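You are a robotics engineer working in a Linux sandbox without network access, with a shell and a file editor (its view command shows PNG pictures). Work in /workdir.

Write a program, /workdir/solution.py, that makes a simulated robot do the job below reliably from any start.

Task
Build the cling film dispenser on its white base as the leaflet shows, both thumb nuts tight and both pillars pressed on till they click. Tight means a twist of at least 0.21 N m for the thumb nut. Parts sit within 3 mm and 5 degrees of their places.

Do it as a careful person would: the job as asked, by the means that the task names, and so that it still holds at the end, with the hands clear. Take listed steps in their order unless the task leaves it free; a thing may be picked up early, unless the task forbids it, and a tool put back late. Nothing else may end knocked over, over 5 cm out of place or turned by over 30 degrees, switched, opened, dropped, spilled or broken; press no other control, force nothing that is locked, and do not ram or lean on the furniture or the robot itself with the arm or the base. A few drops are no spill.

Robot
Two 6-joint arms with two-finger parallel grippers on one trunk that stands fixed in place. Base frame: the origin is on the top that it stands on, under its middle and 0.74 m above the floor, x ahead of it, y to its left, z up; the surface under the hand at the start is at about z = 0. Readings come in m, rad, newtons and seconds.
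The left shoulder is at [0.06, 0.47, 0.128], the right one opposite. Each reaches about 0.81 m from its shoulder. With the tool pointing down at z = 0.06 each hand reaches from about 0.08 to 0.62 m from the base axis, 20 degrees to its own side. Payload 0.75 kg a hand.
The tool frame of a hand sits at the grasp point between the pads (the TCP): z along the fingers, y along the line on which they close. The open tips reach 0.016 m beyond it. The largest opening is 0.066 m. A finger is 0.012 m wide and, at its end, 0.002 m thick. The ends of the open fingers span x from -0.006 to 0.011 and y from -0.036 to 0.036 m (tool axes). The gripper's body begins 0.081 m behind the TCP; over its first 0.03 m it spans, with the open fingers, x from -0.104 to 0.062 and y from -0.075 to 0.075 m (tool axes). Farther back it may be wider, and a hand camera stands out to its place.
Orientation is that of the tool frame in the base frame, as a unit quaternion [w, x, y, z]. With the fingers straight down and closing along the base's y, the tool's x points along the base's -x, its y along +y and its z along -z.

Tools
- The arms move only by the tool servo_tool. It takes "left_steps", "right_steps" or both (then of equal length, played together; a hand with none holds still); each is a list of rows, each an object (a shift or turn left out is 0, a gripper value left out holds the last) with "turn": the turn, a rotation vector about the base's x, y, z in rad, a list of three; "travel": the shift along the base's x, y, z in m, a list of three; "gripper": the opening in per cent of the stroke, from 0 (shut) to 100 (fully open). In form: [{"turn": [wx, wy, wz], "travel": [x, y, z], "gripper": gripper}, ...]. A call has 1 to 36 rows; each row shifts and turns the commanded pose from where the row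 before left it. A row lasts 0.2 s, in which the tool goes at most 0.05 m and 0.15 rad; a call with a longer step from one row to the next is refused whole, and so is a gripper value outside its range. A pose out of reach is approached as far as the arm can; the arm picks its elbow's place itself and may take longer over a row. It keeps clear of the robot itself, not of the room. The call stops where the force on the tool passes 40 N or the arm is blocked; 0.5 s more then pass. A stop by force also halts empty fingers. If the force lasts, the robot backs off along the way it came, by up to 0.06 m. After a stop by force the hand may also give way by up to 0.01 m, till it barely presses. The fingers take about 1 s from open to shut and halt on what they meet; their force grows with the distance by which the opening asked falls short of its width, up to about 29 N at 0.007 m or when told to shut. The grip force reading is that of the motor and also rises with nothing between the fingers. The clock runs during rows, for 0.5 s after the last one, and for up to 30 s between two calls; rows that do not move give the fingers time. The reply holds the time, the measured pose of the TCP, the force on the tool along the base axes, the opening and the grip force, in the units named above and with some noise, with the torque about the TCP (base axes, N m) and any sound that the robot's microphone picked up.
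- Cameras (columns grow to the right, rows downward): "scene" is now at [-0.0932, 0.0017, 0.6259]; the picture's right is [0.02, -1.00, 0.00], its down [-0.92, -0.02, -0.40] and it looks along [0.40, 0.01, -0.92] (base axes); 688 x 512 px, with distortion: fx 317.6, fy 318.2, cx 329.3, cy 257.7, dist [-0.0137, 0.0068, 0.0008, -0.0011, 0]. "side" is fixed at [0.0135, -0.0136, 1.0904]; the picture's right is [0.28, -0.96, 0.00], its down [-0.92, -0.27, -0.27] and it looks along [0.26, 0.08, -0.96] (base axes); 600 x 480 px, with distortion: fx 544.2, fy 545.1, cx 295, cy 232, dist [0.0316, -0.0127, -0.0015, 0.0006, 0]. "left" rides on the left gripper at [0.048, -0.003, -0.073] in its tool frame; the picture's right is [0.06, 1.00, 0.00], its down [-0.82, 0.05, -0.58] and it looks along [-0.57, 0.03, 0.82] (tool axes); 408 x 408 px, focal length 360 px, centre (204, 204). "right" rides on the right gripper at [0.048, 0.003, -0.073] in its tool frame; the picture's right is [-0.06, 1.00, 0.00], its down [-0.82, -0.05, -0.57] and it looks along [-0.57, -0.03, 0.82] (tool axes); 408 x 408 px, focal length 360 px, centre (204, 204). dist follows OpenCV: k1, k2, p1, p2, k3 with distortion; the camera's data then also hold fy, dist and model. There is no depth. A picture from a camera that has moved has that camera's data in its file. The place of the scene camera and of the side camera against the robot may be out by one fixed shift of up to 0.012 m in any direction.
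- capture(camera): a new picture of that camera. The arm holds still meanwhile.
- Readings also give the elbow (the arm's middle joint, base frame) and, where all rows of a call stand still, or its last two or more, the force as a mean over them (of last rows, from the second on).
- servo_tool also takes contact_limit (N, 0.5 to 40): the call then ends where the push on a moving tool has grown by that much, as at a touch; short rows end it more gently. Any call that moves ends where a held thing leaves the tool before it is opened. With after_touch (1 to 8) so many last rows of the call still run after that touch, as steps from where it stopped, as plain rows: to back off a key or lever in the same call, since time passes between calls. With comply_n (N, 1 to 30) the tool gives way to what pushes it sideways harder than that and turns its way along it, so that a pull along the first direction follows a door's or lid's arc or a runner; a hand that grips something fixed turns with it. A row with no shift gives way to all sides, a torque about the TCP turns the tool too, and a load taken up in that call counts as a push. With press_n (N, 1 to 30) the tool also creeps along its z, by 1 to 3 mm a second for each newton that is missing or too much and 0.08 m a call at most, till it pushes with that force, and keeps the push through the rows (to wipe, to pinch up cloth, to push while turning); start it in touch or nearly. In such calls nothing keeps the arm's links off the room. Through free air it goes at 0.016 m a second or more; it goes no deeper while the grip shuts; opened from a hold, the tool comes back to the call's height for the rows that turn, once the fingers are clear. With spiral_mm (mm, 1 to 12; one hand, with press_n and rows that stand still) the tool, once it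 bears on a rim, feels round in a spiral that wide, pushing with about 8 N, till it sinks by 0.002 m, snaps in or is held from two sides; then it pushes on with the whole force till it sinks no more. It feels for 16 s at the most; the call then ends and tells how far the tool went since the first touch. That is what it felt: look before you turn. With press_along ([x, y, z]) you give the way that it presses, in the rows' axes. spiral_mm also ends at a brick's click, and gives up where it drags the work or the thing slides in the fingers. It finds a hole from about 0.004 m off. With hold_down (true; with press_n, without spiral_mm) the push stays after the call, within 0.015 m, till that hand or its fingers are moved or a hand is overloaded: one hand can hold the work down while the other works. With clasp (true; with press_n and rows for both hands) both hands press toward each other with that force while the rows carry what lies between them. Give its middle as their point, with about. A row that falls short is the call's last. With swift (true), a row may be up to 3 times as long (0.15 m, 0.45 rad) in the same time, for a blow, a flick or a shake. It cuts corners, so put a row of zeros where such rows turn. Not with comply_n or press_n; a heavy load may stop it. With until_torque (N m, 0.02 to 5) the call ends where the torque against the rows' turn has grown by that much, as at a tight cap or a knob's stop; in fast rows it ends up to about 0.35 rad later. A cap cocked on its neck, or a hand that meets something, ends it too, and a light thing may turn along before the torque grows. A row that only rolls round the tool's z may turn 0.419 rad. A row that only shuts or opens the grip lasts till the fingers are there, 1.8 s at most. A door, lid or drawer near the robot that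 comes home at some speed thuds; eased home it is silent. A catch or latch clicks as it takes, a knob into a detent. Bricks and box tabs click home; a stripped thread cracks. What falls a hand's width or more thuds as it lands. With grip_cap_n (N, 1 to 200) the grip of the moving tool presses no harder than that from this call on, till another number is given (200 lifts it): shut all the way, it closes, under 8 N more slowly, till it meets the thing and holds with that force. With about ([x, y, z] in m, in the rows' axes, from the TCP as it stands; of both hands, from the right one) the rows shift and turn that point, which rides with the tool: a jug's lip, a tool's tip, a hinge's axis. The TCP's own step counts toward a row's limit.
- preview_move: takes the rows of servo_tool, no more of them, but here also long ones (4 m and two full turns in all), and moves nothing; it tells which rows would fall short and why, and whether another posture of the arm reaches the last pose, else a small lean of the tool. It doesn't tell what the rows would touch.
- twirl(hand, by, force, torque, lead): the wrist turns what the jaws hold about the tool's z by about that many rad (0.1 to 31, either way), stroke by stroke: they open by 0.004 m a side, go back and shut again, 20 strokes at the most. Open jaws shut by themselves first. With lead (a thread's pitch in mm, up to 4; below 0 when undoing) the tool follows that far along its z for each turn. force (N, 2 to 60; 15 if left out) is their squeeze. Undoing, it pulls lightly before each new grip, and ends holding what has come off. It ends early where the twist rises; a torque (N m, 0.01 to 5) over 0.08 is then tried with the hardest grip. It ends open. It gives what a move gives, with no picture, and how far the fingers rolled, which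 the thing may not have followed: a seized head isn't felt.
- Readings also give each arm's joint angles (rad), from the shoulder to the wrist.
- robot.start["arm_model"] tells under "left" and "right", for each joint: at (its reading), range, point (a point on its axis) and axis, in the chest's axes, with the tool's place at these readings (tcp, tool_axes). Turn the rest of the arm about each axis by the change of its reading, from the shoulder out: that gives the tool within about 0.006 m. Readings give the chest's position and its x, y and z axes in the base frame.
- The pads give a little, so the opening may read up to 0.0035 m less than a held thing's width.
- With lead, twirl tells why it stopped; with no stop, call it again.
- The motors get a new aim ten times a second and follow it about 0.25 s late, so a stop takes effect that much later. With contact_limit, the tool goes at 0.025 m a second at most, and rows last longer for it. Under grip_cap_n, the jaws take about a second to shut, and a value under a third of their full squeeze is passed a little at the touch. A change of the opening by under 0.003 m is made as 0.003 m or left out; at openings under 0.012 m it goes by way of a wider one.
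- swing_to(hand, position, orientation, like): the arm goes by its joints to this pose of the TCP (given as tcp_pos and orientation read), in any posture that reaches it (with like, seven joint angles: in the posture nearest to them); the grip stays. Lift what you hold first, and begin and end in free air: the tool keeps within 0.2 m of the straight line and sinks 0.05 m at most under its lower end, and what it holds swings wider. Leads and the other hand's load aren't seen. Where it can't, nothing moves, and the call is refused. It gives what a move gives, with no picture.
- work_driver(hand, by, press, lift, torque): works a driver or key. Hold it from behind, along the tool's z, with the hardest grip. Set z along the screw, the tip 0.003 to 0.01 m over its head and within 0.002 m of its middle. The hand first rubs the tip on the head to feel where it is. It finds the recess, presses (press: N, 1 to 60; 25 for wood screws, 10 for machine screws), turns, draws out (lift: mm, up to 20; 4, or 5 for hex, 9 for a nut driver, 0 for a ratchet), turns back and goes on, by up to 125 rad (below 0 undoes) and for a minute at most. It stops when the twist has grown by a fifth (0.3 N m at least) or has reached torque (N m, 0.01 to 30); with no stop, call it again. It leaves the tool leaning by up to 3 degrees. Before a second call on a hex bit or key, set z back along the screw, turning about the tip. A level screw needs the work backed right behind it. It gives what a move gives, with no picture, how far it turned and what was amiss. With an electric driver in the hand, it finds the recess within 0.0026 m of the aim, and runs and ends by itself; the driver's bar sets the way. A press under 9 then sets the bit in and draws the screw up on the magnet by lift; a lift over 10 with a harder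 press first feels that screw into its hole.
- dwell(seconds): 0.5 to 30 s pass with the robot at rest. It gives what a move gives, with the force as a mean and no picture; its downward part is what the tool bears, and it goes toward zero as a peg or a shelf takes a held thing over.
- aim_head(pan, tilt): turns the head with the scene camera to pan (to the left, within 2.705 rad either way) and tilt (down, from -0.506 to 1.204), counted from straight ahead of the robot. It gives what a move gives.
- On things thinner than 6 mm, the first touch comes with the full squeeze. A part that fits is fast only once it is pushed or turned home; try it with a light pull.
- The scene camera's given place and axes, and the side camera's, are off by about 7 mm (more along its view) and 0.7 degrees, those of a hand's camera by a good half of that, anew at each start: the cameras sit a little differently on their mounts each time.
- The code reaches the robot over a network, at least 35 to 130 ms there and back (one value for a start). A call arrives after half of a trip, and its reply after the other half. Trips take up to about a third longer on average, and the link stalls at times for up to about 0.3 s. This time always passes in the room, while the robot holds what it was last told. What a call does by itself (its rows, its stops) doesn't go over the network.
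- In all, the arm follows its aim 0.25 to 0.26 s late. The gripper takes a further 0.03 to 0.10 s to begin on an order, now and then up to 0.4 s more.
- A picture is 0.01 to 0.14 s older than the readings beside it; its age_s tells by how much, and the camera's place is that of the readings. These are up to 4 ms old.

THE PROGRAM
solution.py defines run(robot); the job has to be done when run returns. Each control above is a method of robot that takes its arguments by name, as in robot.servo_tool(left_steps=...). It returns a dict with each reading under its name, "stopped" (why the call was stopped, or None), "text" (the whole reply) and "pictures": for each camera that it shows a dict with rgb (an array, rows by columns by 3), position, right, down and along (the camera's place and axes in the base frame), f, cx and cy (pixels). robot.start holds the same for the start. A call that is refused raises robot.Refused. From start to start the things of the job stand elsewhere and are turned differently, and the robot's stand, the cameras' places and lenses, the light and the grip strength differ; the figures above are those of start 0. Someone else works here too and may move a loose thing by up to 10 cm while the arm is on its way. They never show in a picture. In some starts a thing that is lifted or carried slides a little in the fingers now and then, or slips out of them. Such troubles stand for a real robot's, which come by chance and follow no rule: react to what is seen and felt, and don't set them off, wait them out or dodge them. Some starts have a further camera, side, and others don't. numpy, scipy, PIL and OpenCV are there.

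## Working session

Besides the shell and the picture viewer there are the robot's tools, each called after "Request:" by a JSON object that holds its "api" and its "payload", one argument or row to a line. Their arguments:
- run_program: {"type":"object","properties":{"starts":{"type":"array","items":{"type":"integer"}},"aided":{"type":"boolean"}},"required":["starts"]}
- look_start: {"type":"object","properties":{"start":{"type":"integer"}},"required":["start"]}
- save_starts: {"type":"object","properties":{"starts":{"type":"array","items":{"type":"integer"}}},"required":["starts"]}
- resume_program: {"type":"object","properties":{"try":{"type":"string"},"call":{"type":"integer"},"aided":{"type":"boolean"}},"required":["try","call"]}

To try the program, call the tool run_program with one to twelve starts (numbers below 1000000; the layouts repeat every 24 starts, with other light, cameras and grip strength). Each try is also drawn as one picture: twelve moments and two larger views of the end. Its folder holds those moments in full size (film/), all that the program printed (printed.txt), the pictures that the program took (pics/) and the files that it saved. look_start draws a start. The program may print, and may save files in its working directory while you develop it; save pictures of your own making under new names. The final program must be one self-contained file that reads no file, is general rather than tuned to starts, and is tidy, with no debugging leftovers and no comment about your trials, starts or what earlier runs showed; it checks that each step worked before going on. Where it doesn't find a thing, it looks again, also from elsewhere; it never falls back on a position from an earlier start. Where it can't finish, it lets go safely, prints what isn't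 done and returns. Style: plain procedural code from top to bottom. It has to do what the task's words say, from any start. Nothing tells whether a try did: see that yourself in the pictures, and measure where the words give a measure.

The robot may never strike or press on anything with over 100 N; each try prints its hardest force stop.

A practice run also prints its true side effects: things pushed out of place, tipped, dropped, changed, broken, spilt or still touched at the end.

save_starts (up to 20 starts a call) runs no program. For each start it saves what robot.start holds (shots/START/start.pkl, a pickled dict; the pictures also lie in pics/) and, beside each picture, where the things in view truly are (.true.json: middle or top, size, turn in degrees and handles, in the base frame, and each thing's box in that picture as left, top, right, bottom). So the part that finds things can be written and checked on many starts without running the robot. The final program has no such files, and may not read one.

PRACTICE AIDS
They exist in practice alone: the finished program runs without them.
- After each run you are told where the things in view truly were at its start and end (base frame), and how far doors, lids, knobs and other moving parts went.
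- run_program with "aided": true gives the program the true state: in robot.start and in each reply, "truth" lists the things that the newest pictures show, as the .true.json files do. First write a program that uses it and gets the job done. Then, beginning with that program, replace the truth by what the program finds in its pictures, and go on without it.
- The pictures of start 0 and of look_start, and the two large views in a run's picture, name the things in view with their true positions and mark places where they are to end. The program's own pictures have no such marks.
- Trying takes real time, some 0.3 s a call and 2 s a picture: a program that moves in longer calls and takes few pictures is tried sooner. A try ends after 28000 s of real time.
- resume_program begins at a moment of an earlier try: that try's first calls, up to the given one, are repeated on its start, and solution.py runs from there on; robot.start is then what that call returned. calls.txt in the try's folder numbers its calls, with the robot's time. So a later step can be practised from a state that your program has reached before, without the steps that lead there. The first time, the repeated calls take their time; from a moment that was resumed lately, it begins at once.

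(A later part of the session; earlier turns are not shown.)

```bash
cd /workdir && ls -la . src runs && cat src/a_geom.py src/b_shapes.py
```

```text
.:
total 108
drwxr-xr-x  8 agent agent  4096 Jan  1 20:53 .
drwxr-xr-x 22 root  root   4096 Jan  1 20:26 ..
-rw-r--r--  1 agent agent  1347 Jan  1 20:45 G.pkl
-rw-r--r--  1 agent agent  1680 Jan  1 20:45 G2.pkl
-rw-r--r--  1 agent agent   869 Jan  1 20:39 an1.py
-rw-r--r--  1 agent agent  2611 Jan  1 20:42 an2.py
-rw-r--r--  1 agent agent  3676 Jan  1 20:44 an3.py
-rw-r--r--  1 agent agent  1860 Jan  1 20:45 an4.py
-rw-r--r--  1 agent agent  1324 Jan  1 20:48 an5.py
-rw-r--r--  1 agent agent  2384 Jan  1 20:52 an6.py
-rw-r--r--  1 agent agent  1559 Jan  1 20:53 an7.py
-rw-r--r--  1 agent agent  3074 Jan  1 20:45 cams5.pkl
-rw-r--r--  1 agent agent   922 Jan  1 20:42 init5.pkl
drwxr-xr-x  2 agent agent  4096 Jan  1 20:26 pics
drwxr-xr-x 11 agent agent  4096 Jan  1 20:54 runs
drwxr-xr-x 26 agent agent  4096 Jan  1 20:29 shots
-rw-r--r--  1 agent agent 23947 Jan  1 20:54 solution.py
drwxr-xr-x  2 agent agent  4096 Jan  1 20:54 src
drwxr-xr-x  3 agent agent  4096 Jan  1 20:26 start0
-rw-r--r--  1 agent agent  1914 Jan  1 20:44 tools.py
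drwxr-xr-x  2 agent agent  4096 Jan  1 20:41 v

runs:
total 44
drwxr-xr-x 11 agent agent 4096 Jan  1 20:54 .
drwxr-xr-x  8 agent agent 4096 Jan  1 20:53 ..
drwxr-xr-x  4 agent agent 4096 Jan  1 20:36 003_start0
drwxr-xr-x  4 agent agent 4096 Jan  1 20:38 004_start0
drwxr-xr-x  4 agent agent 4096 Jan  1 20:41 005_start0
drwxr-xr-x  4 agent agent 4096 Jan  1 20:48 006_start0
drwxr-xr-x  4 agent agent 4096 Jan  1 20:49 007_start0
drwxr-xr-x  4 agent agent 4096 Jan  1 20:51 008_start0
drwxr-xr-x  4 agent agent 4096 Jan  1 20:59 009_start0
drwxr-xr-x  4 agent agent 4096 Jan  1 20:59 009_start1
drwxr-xr-x  4 agent agent 4096 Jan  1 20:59 009_start2

src:
total 52
drwxr-xr-x 2 agent agent 4096 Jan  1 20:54 .
drwxr-xr-x 8 agent agent 4096 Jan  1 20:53 ..
-rw-r--r-- 1 agent agent 2477 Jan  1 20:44 a_geom.py
-rw-r--r-- 1 agent agent 2975 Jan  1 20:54 b_shapes.py
-rw-r--r-- 1 agent agent 8095 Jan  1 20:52 c_vision.py
-rw-r--r-- 1 agent agent 7761 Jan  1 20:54 d_arm.py
-rw-r--r-- 1 agent agent 1686 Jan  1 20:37 dev.py
-rw-r--r-- 1 agent agent  386 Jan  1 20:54 devlog.py
-rw-r--r-- 1 agent agent 2253 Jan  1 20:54 exp.py
-rw-r--r-- 1 agent agent 1457 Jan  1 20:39 kin.py
-rw-r--r-- 1 agent agent 2725 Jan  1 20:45 models_dev.py
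import cv2
import numpy as np
from scipy.spatial import ConvexHull
from scipy.spatial.transform import Rotation

MM = 0.001
DEG = np.pi / 180


# ---------------------------------------------------------------- poses

def rot(vector):
    return cv2.Rodrigues(np.asarray(vector, float))[0]


def rotvec(matrix):
    return Rotation.from_matrix(matrix).as_rotvec()


def pose(position=(0, 0, 0), axes=np.eye(3)):
    T = np.eye(4)
    T[:3, :3], T[:3, 3] = axes, position
    return T


def flat(x, y, z=0.0, yaw=0.0):
    return pose((x, y, z), rot((0, 0, yaw)))


def inv(T):
    return pose(-T[:3, :3].T @ T[:3, 3], T[:3, :3].T)


def apply(T, points):
    return np.asarray(points, float) @ T[:3, :3].T + T[:3, 3]


def nudged(T, step):
    """T shifted by step[:3] and turned about its own origin by step[3:], in the outer axes."""
    return pose(T[:3, 3] + step[:3], rot(step[3:]) @ T[:3, :3])


def gap(goal, T):
    return np.r_[goal[:3, 3] - T[:3, 3], rotvec(goal[:3, :3] @ T[:3, :3].T)]


def raised(T, height):
    return pose(T[:3, 3] + (0, 0, height), T[:3, :3])


def yaw_of(T):
    return np.arctan2(T[1, 0], T[0, 0])


def wrap(angle):
    return (angle + np.pi) % (2 * np.pi) - np.pi


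def norm(vector):
    return float(np.linalg.norm(vector))


# ---------------------------------------------------------------- shapes
# A shape is a list of pieces: convex solids, and rims (closed lines drawn on a face).

def solid(points, colour):
    points = np.asarray(points, float) * MM
    planes = np.unique(np.round(ConvexHull(points).equations, 6), axis=0)
    return {'points': points, 'planes': planes, 'colour': colour}


def rim(points, colour):
    return {'points': np.asarray(points, float) * MM, 'planes': None, 'colour': colour}


def block(xs, ys, zs):
    return [(x, y, z) for x in xs for y in ys for z in zs]


def turned(profile, x=0.0, y=0.0, sides=24):
    """Points of an upright round body from (radius, height) pairs."""
    angles = np.arange(sides) * 2 * np.pi / sides
    return np.array([(x + r * np.cos(a), y + r * np.sin(a), z) for r, z in profile for a in angles])


def lying(profile):
    """The same with its axis along x."""
    return turned(profile)[:, [2, 0, 1]]


def moved(shape, T):
    pieces = []
    for piece in shape:
        planes = None if piece['planes'] is None else piece['planes'] @ inv(T)
        pieces.append({'points': apply(T, piece['points']), 'planes': planes, 'colour': piece['colour']})
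    return pieces


# The base's frame: middle of its top face, x away from the robot, y to the left. Sizes in mm.
STUD, PEG, WALL_Y = (56.5, 138.0), (-67.1, 68.0), 90.0
SLOTS = {'roller': 21.1, 'rod': 53.1}


def base_shape():
    shape = [solid(block((-123.5, 123.5), (-164, 164), (-10.3, 0)), 'pale'),
             rim(turned([(31.05, 0)], PEG[0], sides=48), 'line')]
    for s in (-1, 1):
        for x, y in ((110.5, 60.15), (-107.5, 148.1)):
            shape.append(solid(turned([(5.7, 0), (5.7, 0.8), (3.4, 2)], x, s * y), 'grey'))
        for x in (STUD[0] - 45, STUD[0] + 45):
            shape.append(solid(turned([(2.9, 0), (2.9, 8.4), (1.5, 11)], x, s * STUD[1]), 'grey'))
        shape.append(solid(turned([(3.9, 0), (3.9, 20.4), (3.1, 21.2)], STUD[0], s * STUD[1]), 'grey'))
        shape.append(solid(turned([(4.9, 0), (4.9, 11.3), (3.5, 13.7)], PEG[0], s * PEG[1]), 'grey'))
    return shape


def bracket_shape():
    """Origin under the middle of the wall, x along the wall, y toward the foot."""
    shape = [solid(block((-60, 60), (-3, 63), (0, 6)), 'green'), solid(block((-66, 66), (-3, 3), (0, 63)), 'green')]
    cuts = [-66, -57.9, -48.3, -25.9, -16.3, 16.3, 25.9, 48.3, 57.9, 66]
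    for a, b in zip(cuts[::2], cuts[1::2]):
        top = block((a + 2 * (a > -60), b - 2 * (b < 60)), (-3, 3), (78,))
        shape.append(solid(block((a, b), (-3, 3), (58, 74.5)) + top, 'green'))
    return shape + [rim(turned([(r, 6)], x, 45), 'hole') for x, r in ((-45, 3.5), (0, 4.55), (45, 3.5))]


def ring_shape():
    """Origin in the middle of the underside, x through the ears."""
    shape = []
    for k in range(24):
        angles = (k + np.array([-0.05, 0.5, 1.05])) * np.pi / 12
        shape.append(solid([(r * np.cos(a), r * np.sin(a), z) for r in (40, 50) for a in angles for z in (0, 8)], 'green'))
    for s in (-1, 1):
        shape += [solid(block((45 * s, 81 * s), (-13, 13), (0, 8)), 'green'), rim(turned([(4.7, 8)], PEG[1] * s), 'hole')]
    return shape


def finger_shape(width):
    tip = [(x, y, 16) for x in (-0.4, 9.5) for y in (0.1, 1.7)]
    root = [(22.6, -2.4, -44), (22.6, 25.7, -44), (-21.3, 5.9, -44), (-21.3, 25.7, -44)]
    return [solid([(x, s * (y + width / 2 / MM), z) for x, y, z in tip + root], 'dark') for s in (-1, 1)]


AXLE = solid(lying([(4, -104), (4, 104)]), 'steel')
SHAPES = {
    'base': base_shape(),
    'bracket': bracket_shape(),
    'ring': ring_shape(),
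    'nut': [solid(turned([(14.6, 5), (14.6, 18), (14, 19)]), 'black'), solid(turned([(9, 0), (9, 6)]), 'black'),
            rim(turned([(4.15, 19)]), 'hole')],
    'pillar': [solid(turned([(10, 0), (10, 45)]), 'orange'), solid(turned([(4, 44), (4, 55), (2.2, 58)]), 'orange')],
    'rod': [solid(lying([(6.5, -88.5), (6.5, 88.5)]), 'red'), AXLE],
    'roller': [solid(lying([(12, -83), (12, 83)]), 'white'), AXLE]
    + [solid(lying([(14, 83 * s), (17, 86.3 * s), (17, 88 * s)]), 'white') for s in (-1, 1)],
    'film': [solid(lying([(30, -80), (30, 80)]), 'pale')],
}
```

```bash
cd /workdir && cat src/c_vision.py src/d_arm.py src/devlog.py src/exp.py src/tools.py
```

```text
# ---------------------------------------------------------------- pictures

def colour_score(rgb, colour):
    """How much a pixel looks like that colour; a rise of 1 is a clear contrast."""
    r, g, b = rgb[..., 0], rgb[..., 1], rgb[..., 2]
    total = r + g + b + 25
    if colour == 'green':
        return np.clip(((g - (r + b) / 2) / total - 0.01) / 0.11, 0, 1.1)
    if colour in ('orange', 'red'):
        return np.clip(((r - g) / total - 0.02) / 0.17, 0, 1.1 if colour == 'orange' else 2)
    if colour == 'pale':
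        return (r - b) / total / 0.12 + np.log(total) / 1.5
    if colour == 'white':
        return np.log(np.minimum(r, b) + 10) / 0.35
    if colour == 'black':
        return -(rgb.max(-1) - rgb.min(-1)) / 35 - total / 250
    return -np.log(total) / 0.2


def make_view(picture, T):
    rgb = cv2.GaussianBlur(picture['rgb'].astype(np.float32), (0, 0), 0.7)
    return {'rgb': rgb, 'T': T, 'focal': np.array([picture['f'], picture.get('fy', picture['f'])]),
            'centre': np.array([picture['cx'], picture['cy']]) - 0.5, 'dist': picture.get('dist'),
            'hidden': np.zeros(rgb.shape[:2], np.uint8)}


def stated_pose(picture):
    u, _, v = np.linalg.svd(np.array([picture['right'], picture['down'], picture['along']]).T)
    return pose(picture['position'], u @ v)


def project(view, points):
    p = (points - view['T'][:3, 3]) @ view['T'][:3, :3]
    xy = p[..., :2] / np.maximum(p[..., 2:], 0.005)
    if view['dist'] is not None:
        k1, k2, p1, p2 = view['dist'][:4]
        x, y = xy[..., 0], xy[..., 1]
        r2 = np.minimum(x * x + y * y, 3.0)
        scale = 1 + k1 * r2 + k2 * r2 * r2
        xy = np.stack([x * scale + 2 * p1 * x * y + p2 * (r2 + 2 * x * x),
                       y * scale + p1 * (r2 + 2 * y * y) + 2 * p2 * x * y], -1)
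    return xy * view['focal'] + view['centre']


def sample(image, pixels):
    pixels = pixels.astype(np.float32)
    return cv2.remap(image, pixels[..., 0], pixels[..., 1], cv2.INTER_LINEAR, borderMode=cv2.BORDER_REPLICATE)


def in_sight(view, pixels):
    height, width = view['hidden'].shape
    u, v = np.round(pixels[..., 0]).astype(int), np.round(pixels[..., 1]).astype(int)
    inside = (u >= 1) & (u < width - 1) & (v >= 1) & (v < height - 1)
    return inside & (view['hidden'][np.clip(v, 0, height - 1), np.clip(u, 0, width - 1)] == 0)


def ray_entry(planes, eye, rays):
    """Where each ray enters a convex solid, in ray lengths; infinite if it misses."""
    slope = rays @ planes[:, :3].T
    reach = -(planes[:, :3] @ eye + planes[:, 3]) / np.where(slope == 0, 1e-12, slope)
    enter = np.where(slope < 0, reach, -np.inf).max(1)
    leave = np.where(slope >= 0, reach, np.inf).min(1)
    return np.where((enter < leave) & (leave > 0), enter, np.inf)


def outline(view, shape, T, others=(), spacing=5.0):
    """Visible points on the shape's outline: place in the shape, outward normal in the picture, colour."""
    points, normals, colours, tags = [], [], [], []
    eye, axes = view['T'][:3, 3], view['T'][:3, :3]
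    for number, piece in enumerate(shape):
        world = apply(T, piece['points'])
        depth = (world - eye) @ axes[:, 2]
        if depth.max() < 0.02:
            continue
        pixels = project(view, world)
        a = cv2.convexHull(pixels.astype(np.float32), returnPoints=False)[:, 0]
        b = np.roll(a, -1)
        along = pixels[b] - pixels[a]
        length = np.linalg.norm(along, axis=1) * (np.minimum(depth[a], depth[b]) > 0.02) + 1e-9
        ends = np.cumsum(length)
        if ends[-1] < 6:
            continue
        at = np.linspace(0, ends[-1], int(np.clip(ends[-1] / spacing, 12, 500)), endpoint=False) + 0.2
        edge = np.searchsorted(ends, at)
        share = 1 - (ends[edge] - at) / length[edge]
        share = share * depth[a[edge]] / (share * depth[a[edge]] + (1 - share) * depth[b[edge]])
        points.append(piece['points'][a[edge]] * (1 - share[:, None]) + piece['points'][b[edge]] * share[:, None])
        normals.append(np.c_[along[edge, 1], -along[edge, 0]] / length[edge, None])
        colours += [piece['colour']] * len(edge)
        tags.append(np.c_[np.full(len(edge), number), a[edge], b[edge], share])  # DEV
    if not points:
        return np.zeros((0, 3)), np.zeros((0, 2)), np.array([], str)
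    points, normals, colours = np.vstack(points), np.vstack(normals), np.array(colours)
    keep = in_sight(view, project(view, apply(T, points)))
    points, normals, colours = points[keep], normals[keep], colours[keep]
    tags = np.vstack(tags)[keep]  # DEV
    rays = apply(T, points) - eye
    rays += normals @ axes[:, :2].T * (rays @ axes[:, 2:]) * 1.2 / view['focal'][0]
    keep = np.ones(len(points), bool)
    for piece in moved(shape, T) + list(others):
        if piece['planes'] is not None:
            entry = ray_entry(piece['planes'], eye, rays)
            keep &= (entry > 0.985) & ((colours != piece['colour']) | np.isinf(entry))
    view['tags'] = tags[keep]  # DEV
    return points[keep], normals[keep], colours[keep]


def find_edges(view, pixels, normals, colours, span):
    """Along each normal, the offset of the best edge with the right colour inside, and how clear it is."""
    offsets = np.arange(-span - 2, span + 3, dtype=float)
    lines = pixels[:, None] + normals[:, None] * offsets[None, :, None]
    side = normals[:, None, ::-1] * (1, -1)
    rgb = sum(sample(view['rgb'], lines + k * side) for k in (-1, 0, 1)) / 3
    strength = np.linalg.norm(rgb[:, 3:-1] - rgb[:, 1:-3], axis=2)
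    contrast = np.zeros_like(strength)
    for colour in set(colours):
        rows = colours == colour
        score = colour_score(rgb[rows], colour)
        contrast[rows] = score[:, :-4] - score[:, 4:]
        if colour == 'line':
            contrast[rows] = score[:, 2:-2] - np.maximum(score[:, :-4], score[:, 4:])
            strength[rows] = 30 * np.maximum(score[:, 2:-2] - (score[:, :-4] + score[:, 4:]) / 2, 0)
    free = in_sight(view, lines)
    contrast = np.clip(contrast, 0, 1) * (free[:, :-4] & free[:, 4:])
    left, middle, right = strength[:, :-2], strength[:, 1:-1], strength[:, 2:]
    clear = np.minimum(middle / 14, 1) * contrast[:, 1:-1] * ((middle >= left) & (middle > right))
    best = np.argmax(clear * middle ** 0.3 / (1 + (offsets[3:-3] / span) ** 2), axis=1)
    pick = np.arange(len(best)), best
    bend = np.minimum(left[pick] - 2 * middle[pick] + right[pick], -1e-6)
    return offsets[3:-3][best] + np.clip(0.5 * (left[pick] - right[pick]) / bend, -0.5, 0.5), clear[pick]


def fit(view, shape, guess, sigma, others=(), span=12, start=None):
    """The pose near the guess at which the shape's outline lies on the picture's edges.

    Gives the pose, the share of the outline that was found, and the information matrix of the edges."""
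    T = guess if start is None else start
    prior = np.diag(1 / np.square(sigma)) if np.ndim(sigma) == 1 else np.linalg.inv(sigma)
    spans = [max(3, int(round(span * 0.7 ** k))) for k in range(12) if span * 0.7 ** k > 1.4]
    for width in spans:
        points, normals, colours = outline(view, shape, T, others)
        if len(points) < 10:
            return guess, 0.0, np.zeros((6, 6))
        pixels = project(view, apply(T, points))
        offset, clear = find_edges(view, pixels, normals, colours, width)
        edges = pixels + normals * offset[:, None]
        slopes = np.stack([np.sum((project(view, apply(nudged(T, 1e-5 * e), points)) - pixels) * normals, 1)
                           for e in np.eye(6)], 1) / 1e-5
        for scale in (0.7, 0.4, 0.25, 0.25):
            miss = np.sum((edges - project(view, apply(T, points))) * normals, 1)
            weight = clear ** 2 / (1 + (miss / (scale * width)) ** 2) ** 2 / max(1.0, width / 4) ** 2
            information = slopes.T @ (slopes * weight[:, None])
            T = nudged(T, np.linalg.solve(information + prior, slopes.T @ (weight * miss) + prior @ gap(guess, T)))
    view['last'] = (points, normals, colours, edges, clear, miss, T)  # DEV
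    return T, float(np.mean((clear > 0.3) & (np.abs(miss) < 1.3))), information


# ---------------------------------------------------------------- arm model

JOINTS = [0, 1, 3, 4, 5, 6]
SAG = np.array([0, 3.0, 1.5, 0, 0, 0]) * 1e-3
FRICTION = np.array([3.0, 8.0, 5.0, 3.0, 3.0, 3.0]) * 1e-3
LOAD_FRICTION = np.array([0, 1.0, 1.0, 0, 0, 0]) * 1e-3


def quaternion_axes(q):
    return Rotation.from_quat([q[1], q[2], q[3], q[0]]).as_matrix()


def make_arm(robot, side):
    start = robot.start
    model = start['arm_model'][side]
    axes = np.array(model['axis'])[JOINTS]
    u, _, v = np.linalg.svd(np.array(model['tool_axes']).T)
    tool = pose(np.add(model['tcp'], start['chest position']), u @ v)
    arm = {'robot': robot, 'side': side, 'at': np.array(model['at'])[JOINTS], 'tool': tool,
           'axes': axes / np.linalg.norm(axes, axis=1)[:, None], 'range': np.array(model['range'])[JOINTS],
           'points': np.array(model['point'])[JOINTS] + start['chest position'],
           'trim': np.zeros(6), 'extra_friction': np.zeros(6), 'errors': np.zeros(ERROR_SIGMA.size),
           'held': None, 'sounds': ''}
    arm['stated_mount'] = inv(tool) @ stated_pose(start['pictures'][side])
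    arm['mount'] = arm['stated_mount']
    arm['q'], arm['aim'], arm['width'] = arm['at'], tool, start[side + '_width']
    return arm


def chain(arm, q):
    """The tool's pose at these joint angles, its Jacobian, and gravity's torque on each joint."""
    T, axes, points = np.eye(4), np.zeros((6, 3)), np.zeros((6, 3))
    for j in range(6):
        axes[j], points[j] = T[:3, :3] @ arm['axes'][j], apply(T, arm['points'][j])
        R = rot(arm['axes'][j] * (q[j] - arm['at'][j]))
        T = T @ pose(arm['points'][j] - R @ arm['points'][j], R)
    T = T @ arm['tool']
    masses = np.triu(np.tile([0.0, 0.9, 0.9, 0.4, 0.8, 0.0], (6, 1)))
    centres = np.vstack([points[0], (points[1] + points[2]) / 2, points[3:], points[5]])
    levers = masses @ centres - masses.sum(1)[:, None] * points
    load = 9.81 * (levers[:, 0] * axes[:, 1] - levers[:, 1] * axes[:, 0])
    return T, np.vstack([np.cross(axes, T[:3, 3] - points).T, axes.T]), load


ERROR_SIGMA = np.ones(12)


def true_tool(arm, q):
    return chain(arm, q)[0]


def solve(arm, goal, q, model=true_tool):
    """Joint angles near q that put the tool at the goal, or None."""
    for _ in range(40):
        miss = gap(goal, model(arm, q))
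        if np.abs(miss).max() < 2e-5:
            inside = (q > arm['range'][:, 0] + 0.06) & (q < arm['range'][:, 1] - 0.06)
            return q if inside.all() else None
        J = chain(arm, q)[1]
        step = np.linalg.solve(J.T @ J + 1e-7 * np.eye(6), J.T @ miss)
        q = q + step / max(1.0, np.abs(step).max() / 0.3)
    return None


def read(arm, reply):
    """Takes over a reply's readings; the tool's position sharpens the coarse joint angles."""
    side = arm['side']
    q = np.array(reply[side + '_joint angles'])[JOINTS]
    T, J, _ = chain(arm, q)
    A = np.vstack([np.eye(6) / 0.35e-3, J[:3] / 0.08e-3])
    arm['q'] = q + np.linalg.lstsq(A, np.r_[np.zeros(6), (reply[side + '_tcp_pos'] - T[:3, 3]) / 0.08e-3], rcond=None)[0]
    arm['width'], arm['reply'] = reply[side + '_width'], reply
    return reply


def tool(arm):
    return true_tool(arm, arm['q'])


# ---------------------------------------------------------------- motion

def aim_for(arm, q, way):
    """The pose to command so that the soft joints get to q, each moving the given way (-1, 0 or 1)."""
    load = chain(arm, q)[2]
    friction = FRICTION + LOAD_FRICTION * np.abs(load) + arm['extra_friction']
    return chain(arm, q - SAG * load + arm['trim'] + way * friction)[0]


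def play(arm, aims, gripper=None, **options):
    """Commands these poses, one row each."""
    rows, last = [], arm['aim']
    for aim in aims:
        step = gap(aim, last)
        parts = int(max(norm(step[:3]) / 0.045, norm(step[3:]) / 0.14)) + 1
        rows += [{'travel': list(step[:3] / parts), 'turn': list(step[3:] / parts)} for _ in range(parts)]
        last = aim
    if gripper is not None:
        rows[0]['gripper'] = float(np.clip(gripper, 0, 100))
    for first in range(0, len(rows), 36):
        reply = read(arm, arm['robot'].servo_tool(**{arm['side'] + '_steps': rows[first:first + 36]}, **options))
        if reply['stopped']:
            arm['aim'] = chain(arm, arm['q'])[0]
            return False
    arm['aim'] = last
    return True


def follow(arm, path, gripper=None, learn=True):
    """Runs along a path of joint angles, then slackens the joints so that they stay put."""
    path = np.array([arm['q'], *path])
    steps = np.diff(path, axis=0)
    ways = np.sign(steps) * (np.abs(steps) > 2e-4)
    aims = [aim_for(arm, q, way) for q, way in zip(path[1:], ways)]
    before = arm['q']
    done = play(arm, aims + aims[-1:] + [aim_for(arm, path[-1], 0)], gripper)
    LOG.append(('follow', arm['side'], path[0], path[-1], arm['q'], ways[-1], arm['trim'].copy(), arm['extra_friction'].copy(), len(steps)))  # DEV
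    if done and learn:
        short = np.clip(path[-1] - arm['q'], -0.02, 0.02) * np.abs(ways[-1])
        if len(steps) > 2:
            arm['trim'] += 0.7 * short
        else:
            short *= np.where(np.abs(arm['q'] - before) < 0.3 * np.abs(path[-1] - before), 1.5, 1.0)
            arm['trim'] += 0.35 * short
            arm['extra_friction'] = np.clip(arm['extra_friction'] + 0.3 * short * ways[-1], -0.6 * FRICTION, FRICTION)
    return done


def line(arm, goal, q, speed):
    """Joint angles along a straight line from q to the goal, with a soft start and stop; None if out of reach."""
    start = true_tool(arm, q)
    step = gap(goal, start)
    rows = int(max(norm(step[:3]) / (0.2 * speed), norm(step[3:]) / 0.09) * 1.4) + 3
    path = []
    for share in (1 - np.cos(np.pi * np.arange(1, rows + 1) / (rows + 0.6))) / (1 - np.cos(np.pi * rows / (rows + 0.6))):
        q = solve(arm, nudged(start, step * share), q)
        if q is None:
            return None
        path.append(q)
    return path


def move(arm, goal, speed=0.14, gripper=None, learn=True):
    path = line(arm, goal, arm['q'], speed)
    return path is not None and follow(arm, path, gripper, learn)


def settle(arm, goal, side=0.5 * MM, height=1.2 * MM, angle=0.6 * DEG, point=(0, 0, 0), tries=9):
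    """Pulses single joints till a point of the tool is that near its goal."""
    tolerance = np.array([side, side, height, angle, angle, angle])
    for _ in range(tries):
        here = tool(arm) @ pose(point)
        miss = gap(goal @ pose(point), here) / tolerance
        if max(norm(miss[:2]), abs(miss[2]), norm(miss[3:])) < 1:
            return True
        J = chain(arm, arm['q'])[1]
        J[:3] += np.cross(J[3:].T, here[:3, :3] @ point).T
        J /= tolerance[:, None]
        scatter = np.linalg.norm(J, axis=0) * np.array([0.6, 1.5, 2.5, 2.5, 2.5, 2.5]) * 1e-3
        options = []
        for used in np.array(list(np.ndindex(*[2] * 6)))[1:]:
            A = J * used
            step = np.linalg.solve(A.T @ A + 400 * np.eye(6), A.T @ miss)
            options.append((norm(miss - J @ step) ** 2 + 0.5 * norm(scatter * used) ** 2, tuple(step)))
        if not follow(arm, [arm['q'] + min(options)[1]]):
            return False
    return False


def swing(arm, goal):
    """Goes by the joints to a pose in free air; this also makes the commanded pose known."""
    x, y, z, w = Rotation.from_matrix(goal[:3, :3]).as_quat()
    read(arm, arm['robot'].swing_to(hand=arm['side'], position=list(goal[:3, 3]), orientation=[w, x, y, z]))
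    arm['aim'] = goal


def pointing(position, yaw=0.0, lean=(0, 0, 0)):
    """The tool pointing down with its camera looking toward yaw, then leaned by a rotation vector."""
    return pose(position, rot(lean) @ rot((0, 0, yaw)) @ np.diag([-1.0, 1.0, -1.0]))

import pickle
LOG = []
CALLS = []
class Spy:
    def __init__(s, robot): s.r = robot; s.start = robot.start; s.Refused = robot.Refused; CALLS.append(('start', {}, robot.start))
    def __getattr__(s, name):
        def f(**kw):
            r = getattr(s.r, name)(**kw); CALLS.append((name, kw, r)); return r
        return f
def dump(): pickle.dump((CALLS, LOG), open('log.pkl', 'wb'))

def run(robot):
    robot = Spy(robot)
    np.set_printoptions(linewidth=200, suppress=True, precision=1)
    rng = np.random.default_rng(int(robot.start['left_tcp_pos'][0] * 1e4))
    arms = {s: make_arm(robot, s) for s in ('left', 'right')}
    for s, sg in (('left', 1), ('right', -1)):
        swing(arms[s], pointing((0.3, 0.47 * sg, 0.25)))
    robot.capture(camera='scene')
    pic = CALLS[-1][2]['pictures']['scene']
    v = make_view(pic, stated_pose(pic))
    best = max((fit(v, SHAPES['base'], flat(0.31, y, 0.01), [.02, .02, .003, .005, .005, .1], span=14)[:2] for y in np.arange(-.08, .14, .03)), key=lambda t: t[1])
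    B = best[0]; print(B[:3, 3] * 1000, best[1]); LOG.append(('base', B))
    for s, sg in (('left', 1), ('right', -1)):
        a = arms[s]; n = 0
        move(a, pointing((0.3, 0.3 * sg, 0.2), -sg * 0.7))
        while n < 26:
            t = apply(B, [[(0.056, 0.138 * sg, 0), (-0.067, 0.068 * sg, 0), (-0.067, 0, 0), (0.03, 0.06 * sg, 0)][rng.integers(4)]])[0] + rng.normal(size=3) * [.015, .015, 0]
            yaw = -sg * rng.uniform(-60, 130) * DEG
            T = pointing((0, 0, 0), yaw, np.r_[rng.normal(size=2) * 0.2, 0])
            cam = T @ a['mount']
            T[:3, 3] = t - cam[:3, 2] * rng.uniform(0.17, 0.32) - cam[:3, 3]
            if T[2, 3] < 0.085 or T[1, 3] * sg > 0.3 or T[0, 3] > 0.4 or T[0, 3] < 0.16: continue
            path = line(a, T, a['q'], 0.14)
            if path is None or min(q[2] for q in path) < 0.3 or abs(rotvec(T[:3, :3] @ tool(a)[:3, :3].T)[2]) > 2: continue
            n += 1
            follow(a, path); e = gap(T, tool(a)); k = len(CALLS)
            ok = settle(a, T)
            print(s, e[:3] * 1000, e[3:] / DEG, ok, len(CALLS) - k, gap(T, tool(a))[:3] * 1000, a['trim'] * 1000, a['extra_friction'] * 1000)
            robot.capture(camera=s); LOG.append(('pic', s, len(CALLS) - 1, a['q']))
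            if n in (5, 15):
                for i in range(4):
                    settle(a, nudged(T, rng.normal(size=6) * [.003, .003, .003, .01, .01, .01]))
                    robot.capture(camera=s); LOG.append(('pic', s, len(CALLS) - 1, a['q']))
        move(a, pointing((0.3, 0.3 * sg, 0.2), -sg * 0.7))
        move(a, pointing((0.3, 0.47 * sg, 0.25)))
    dump()cat: src/tools.py: No such file or directory
```

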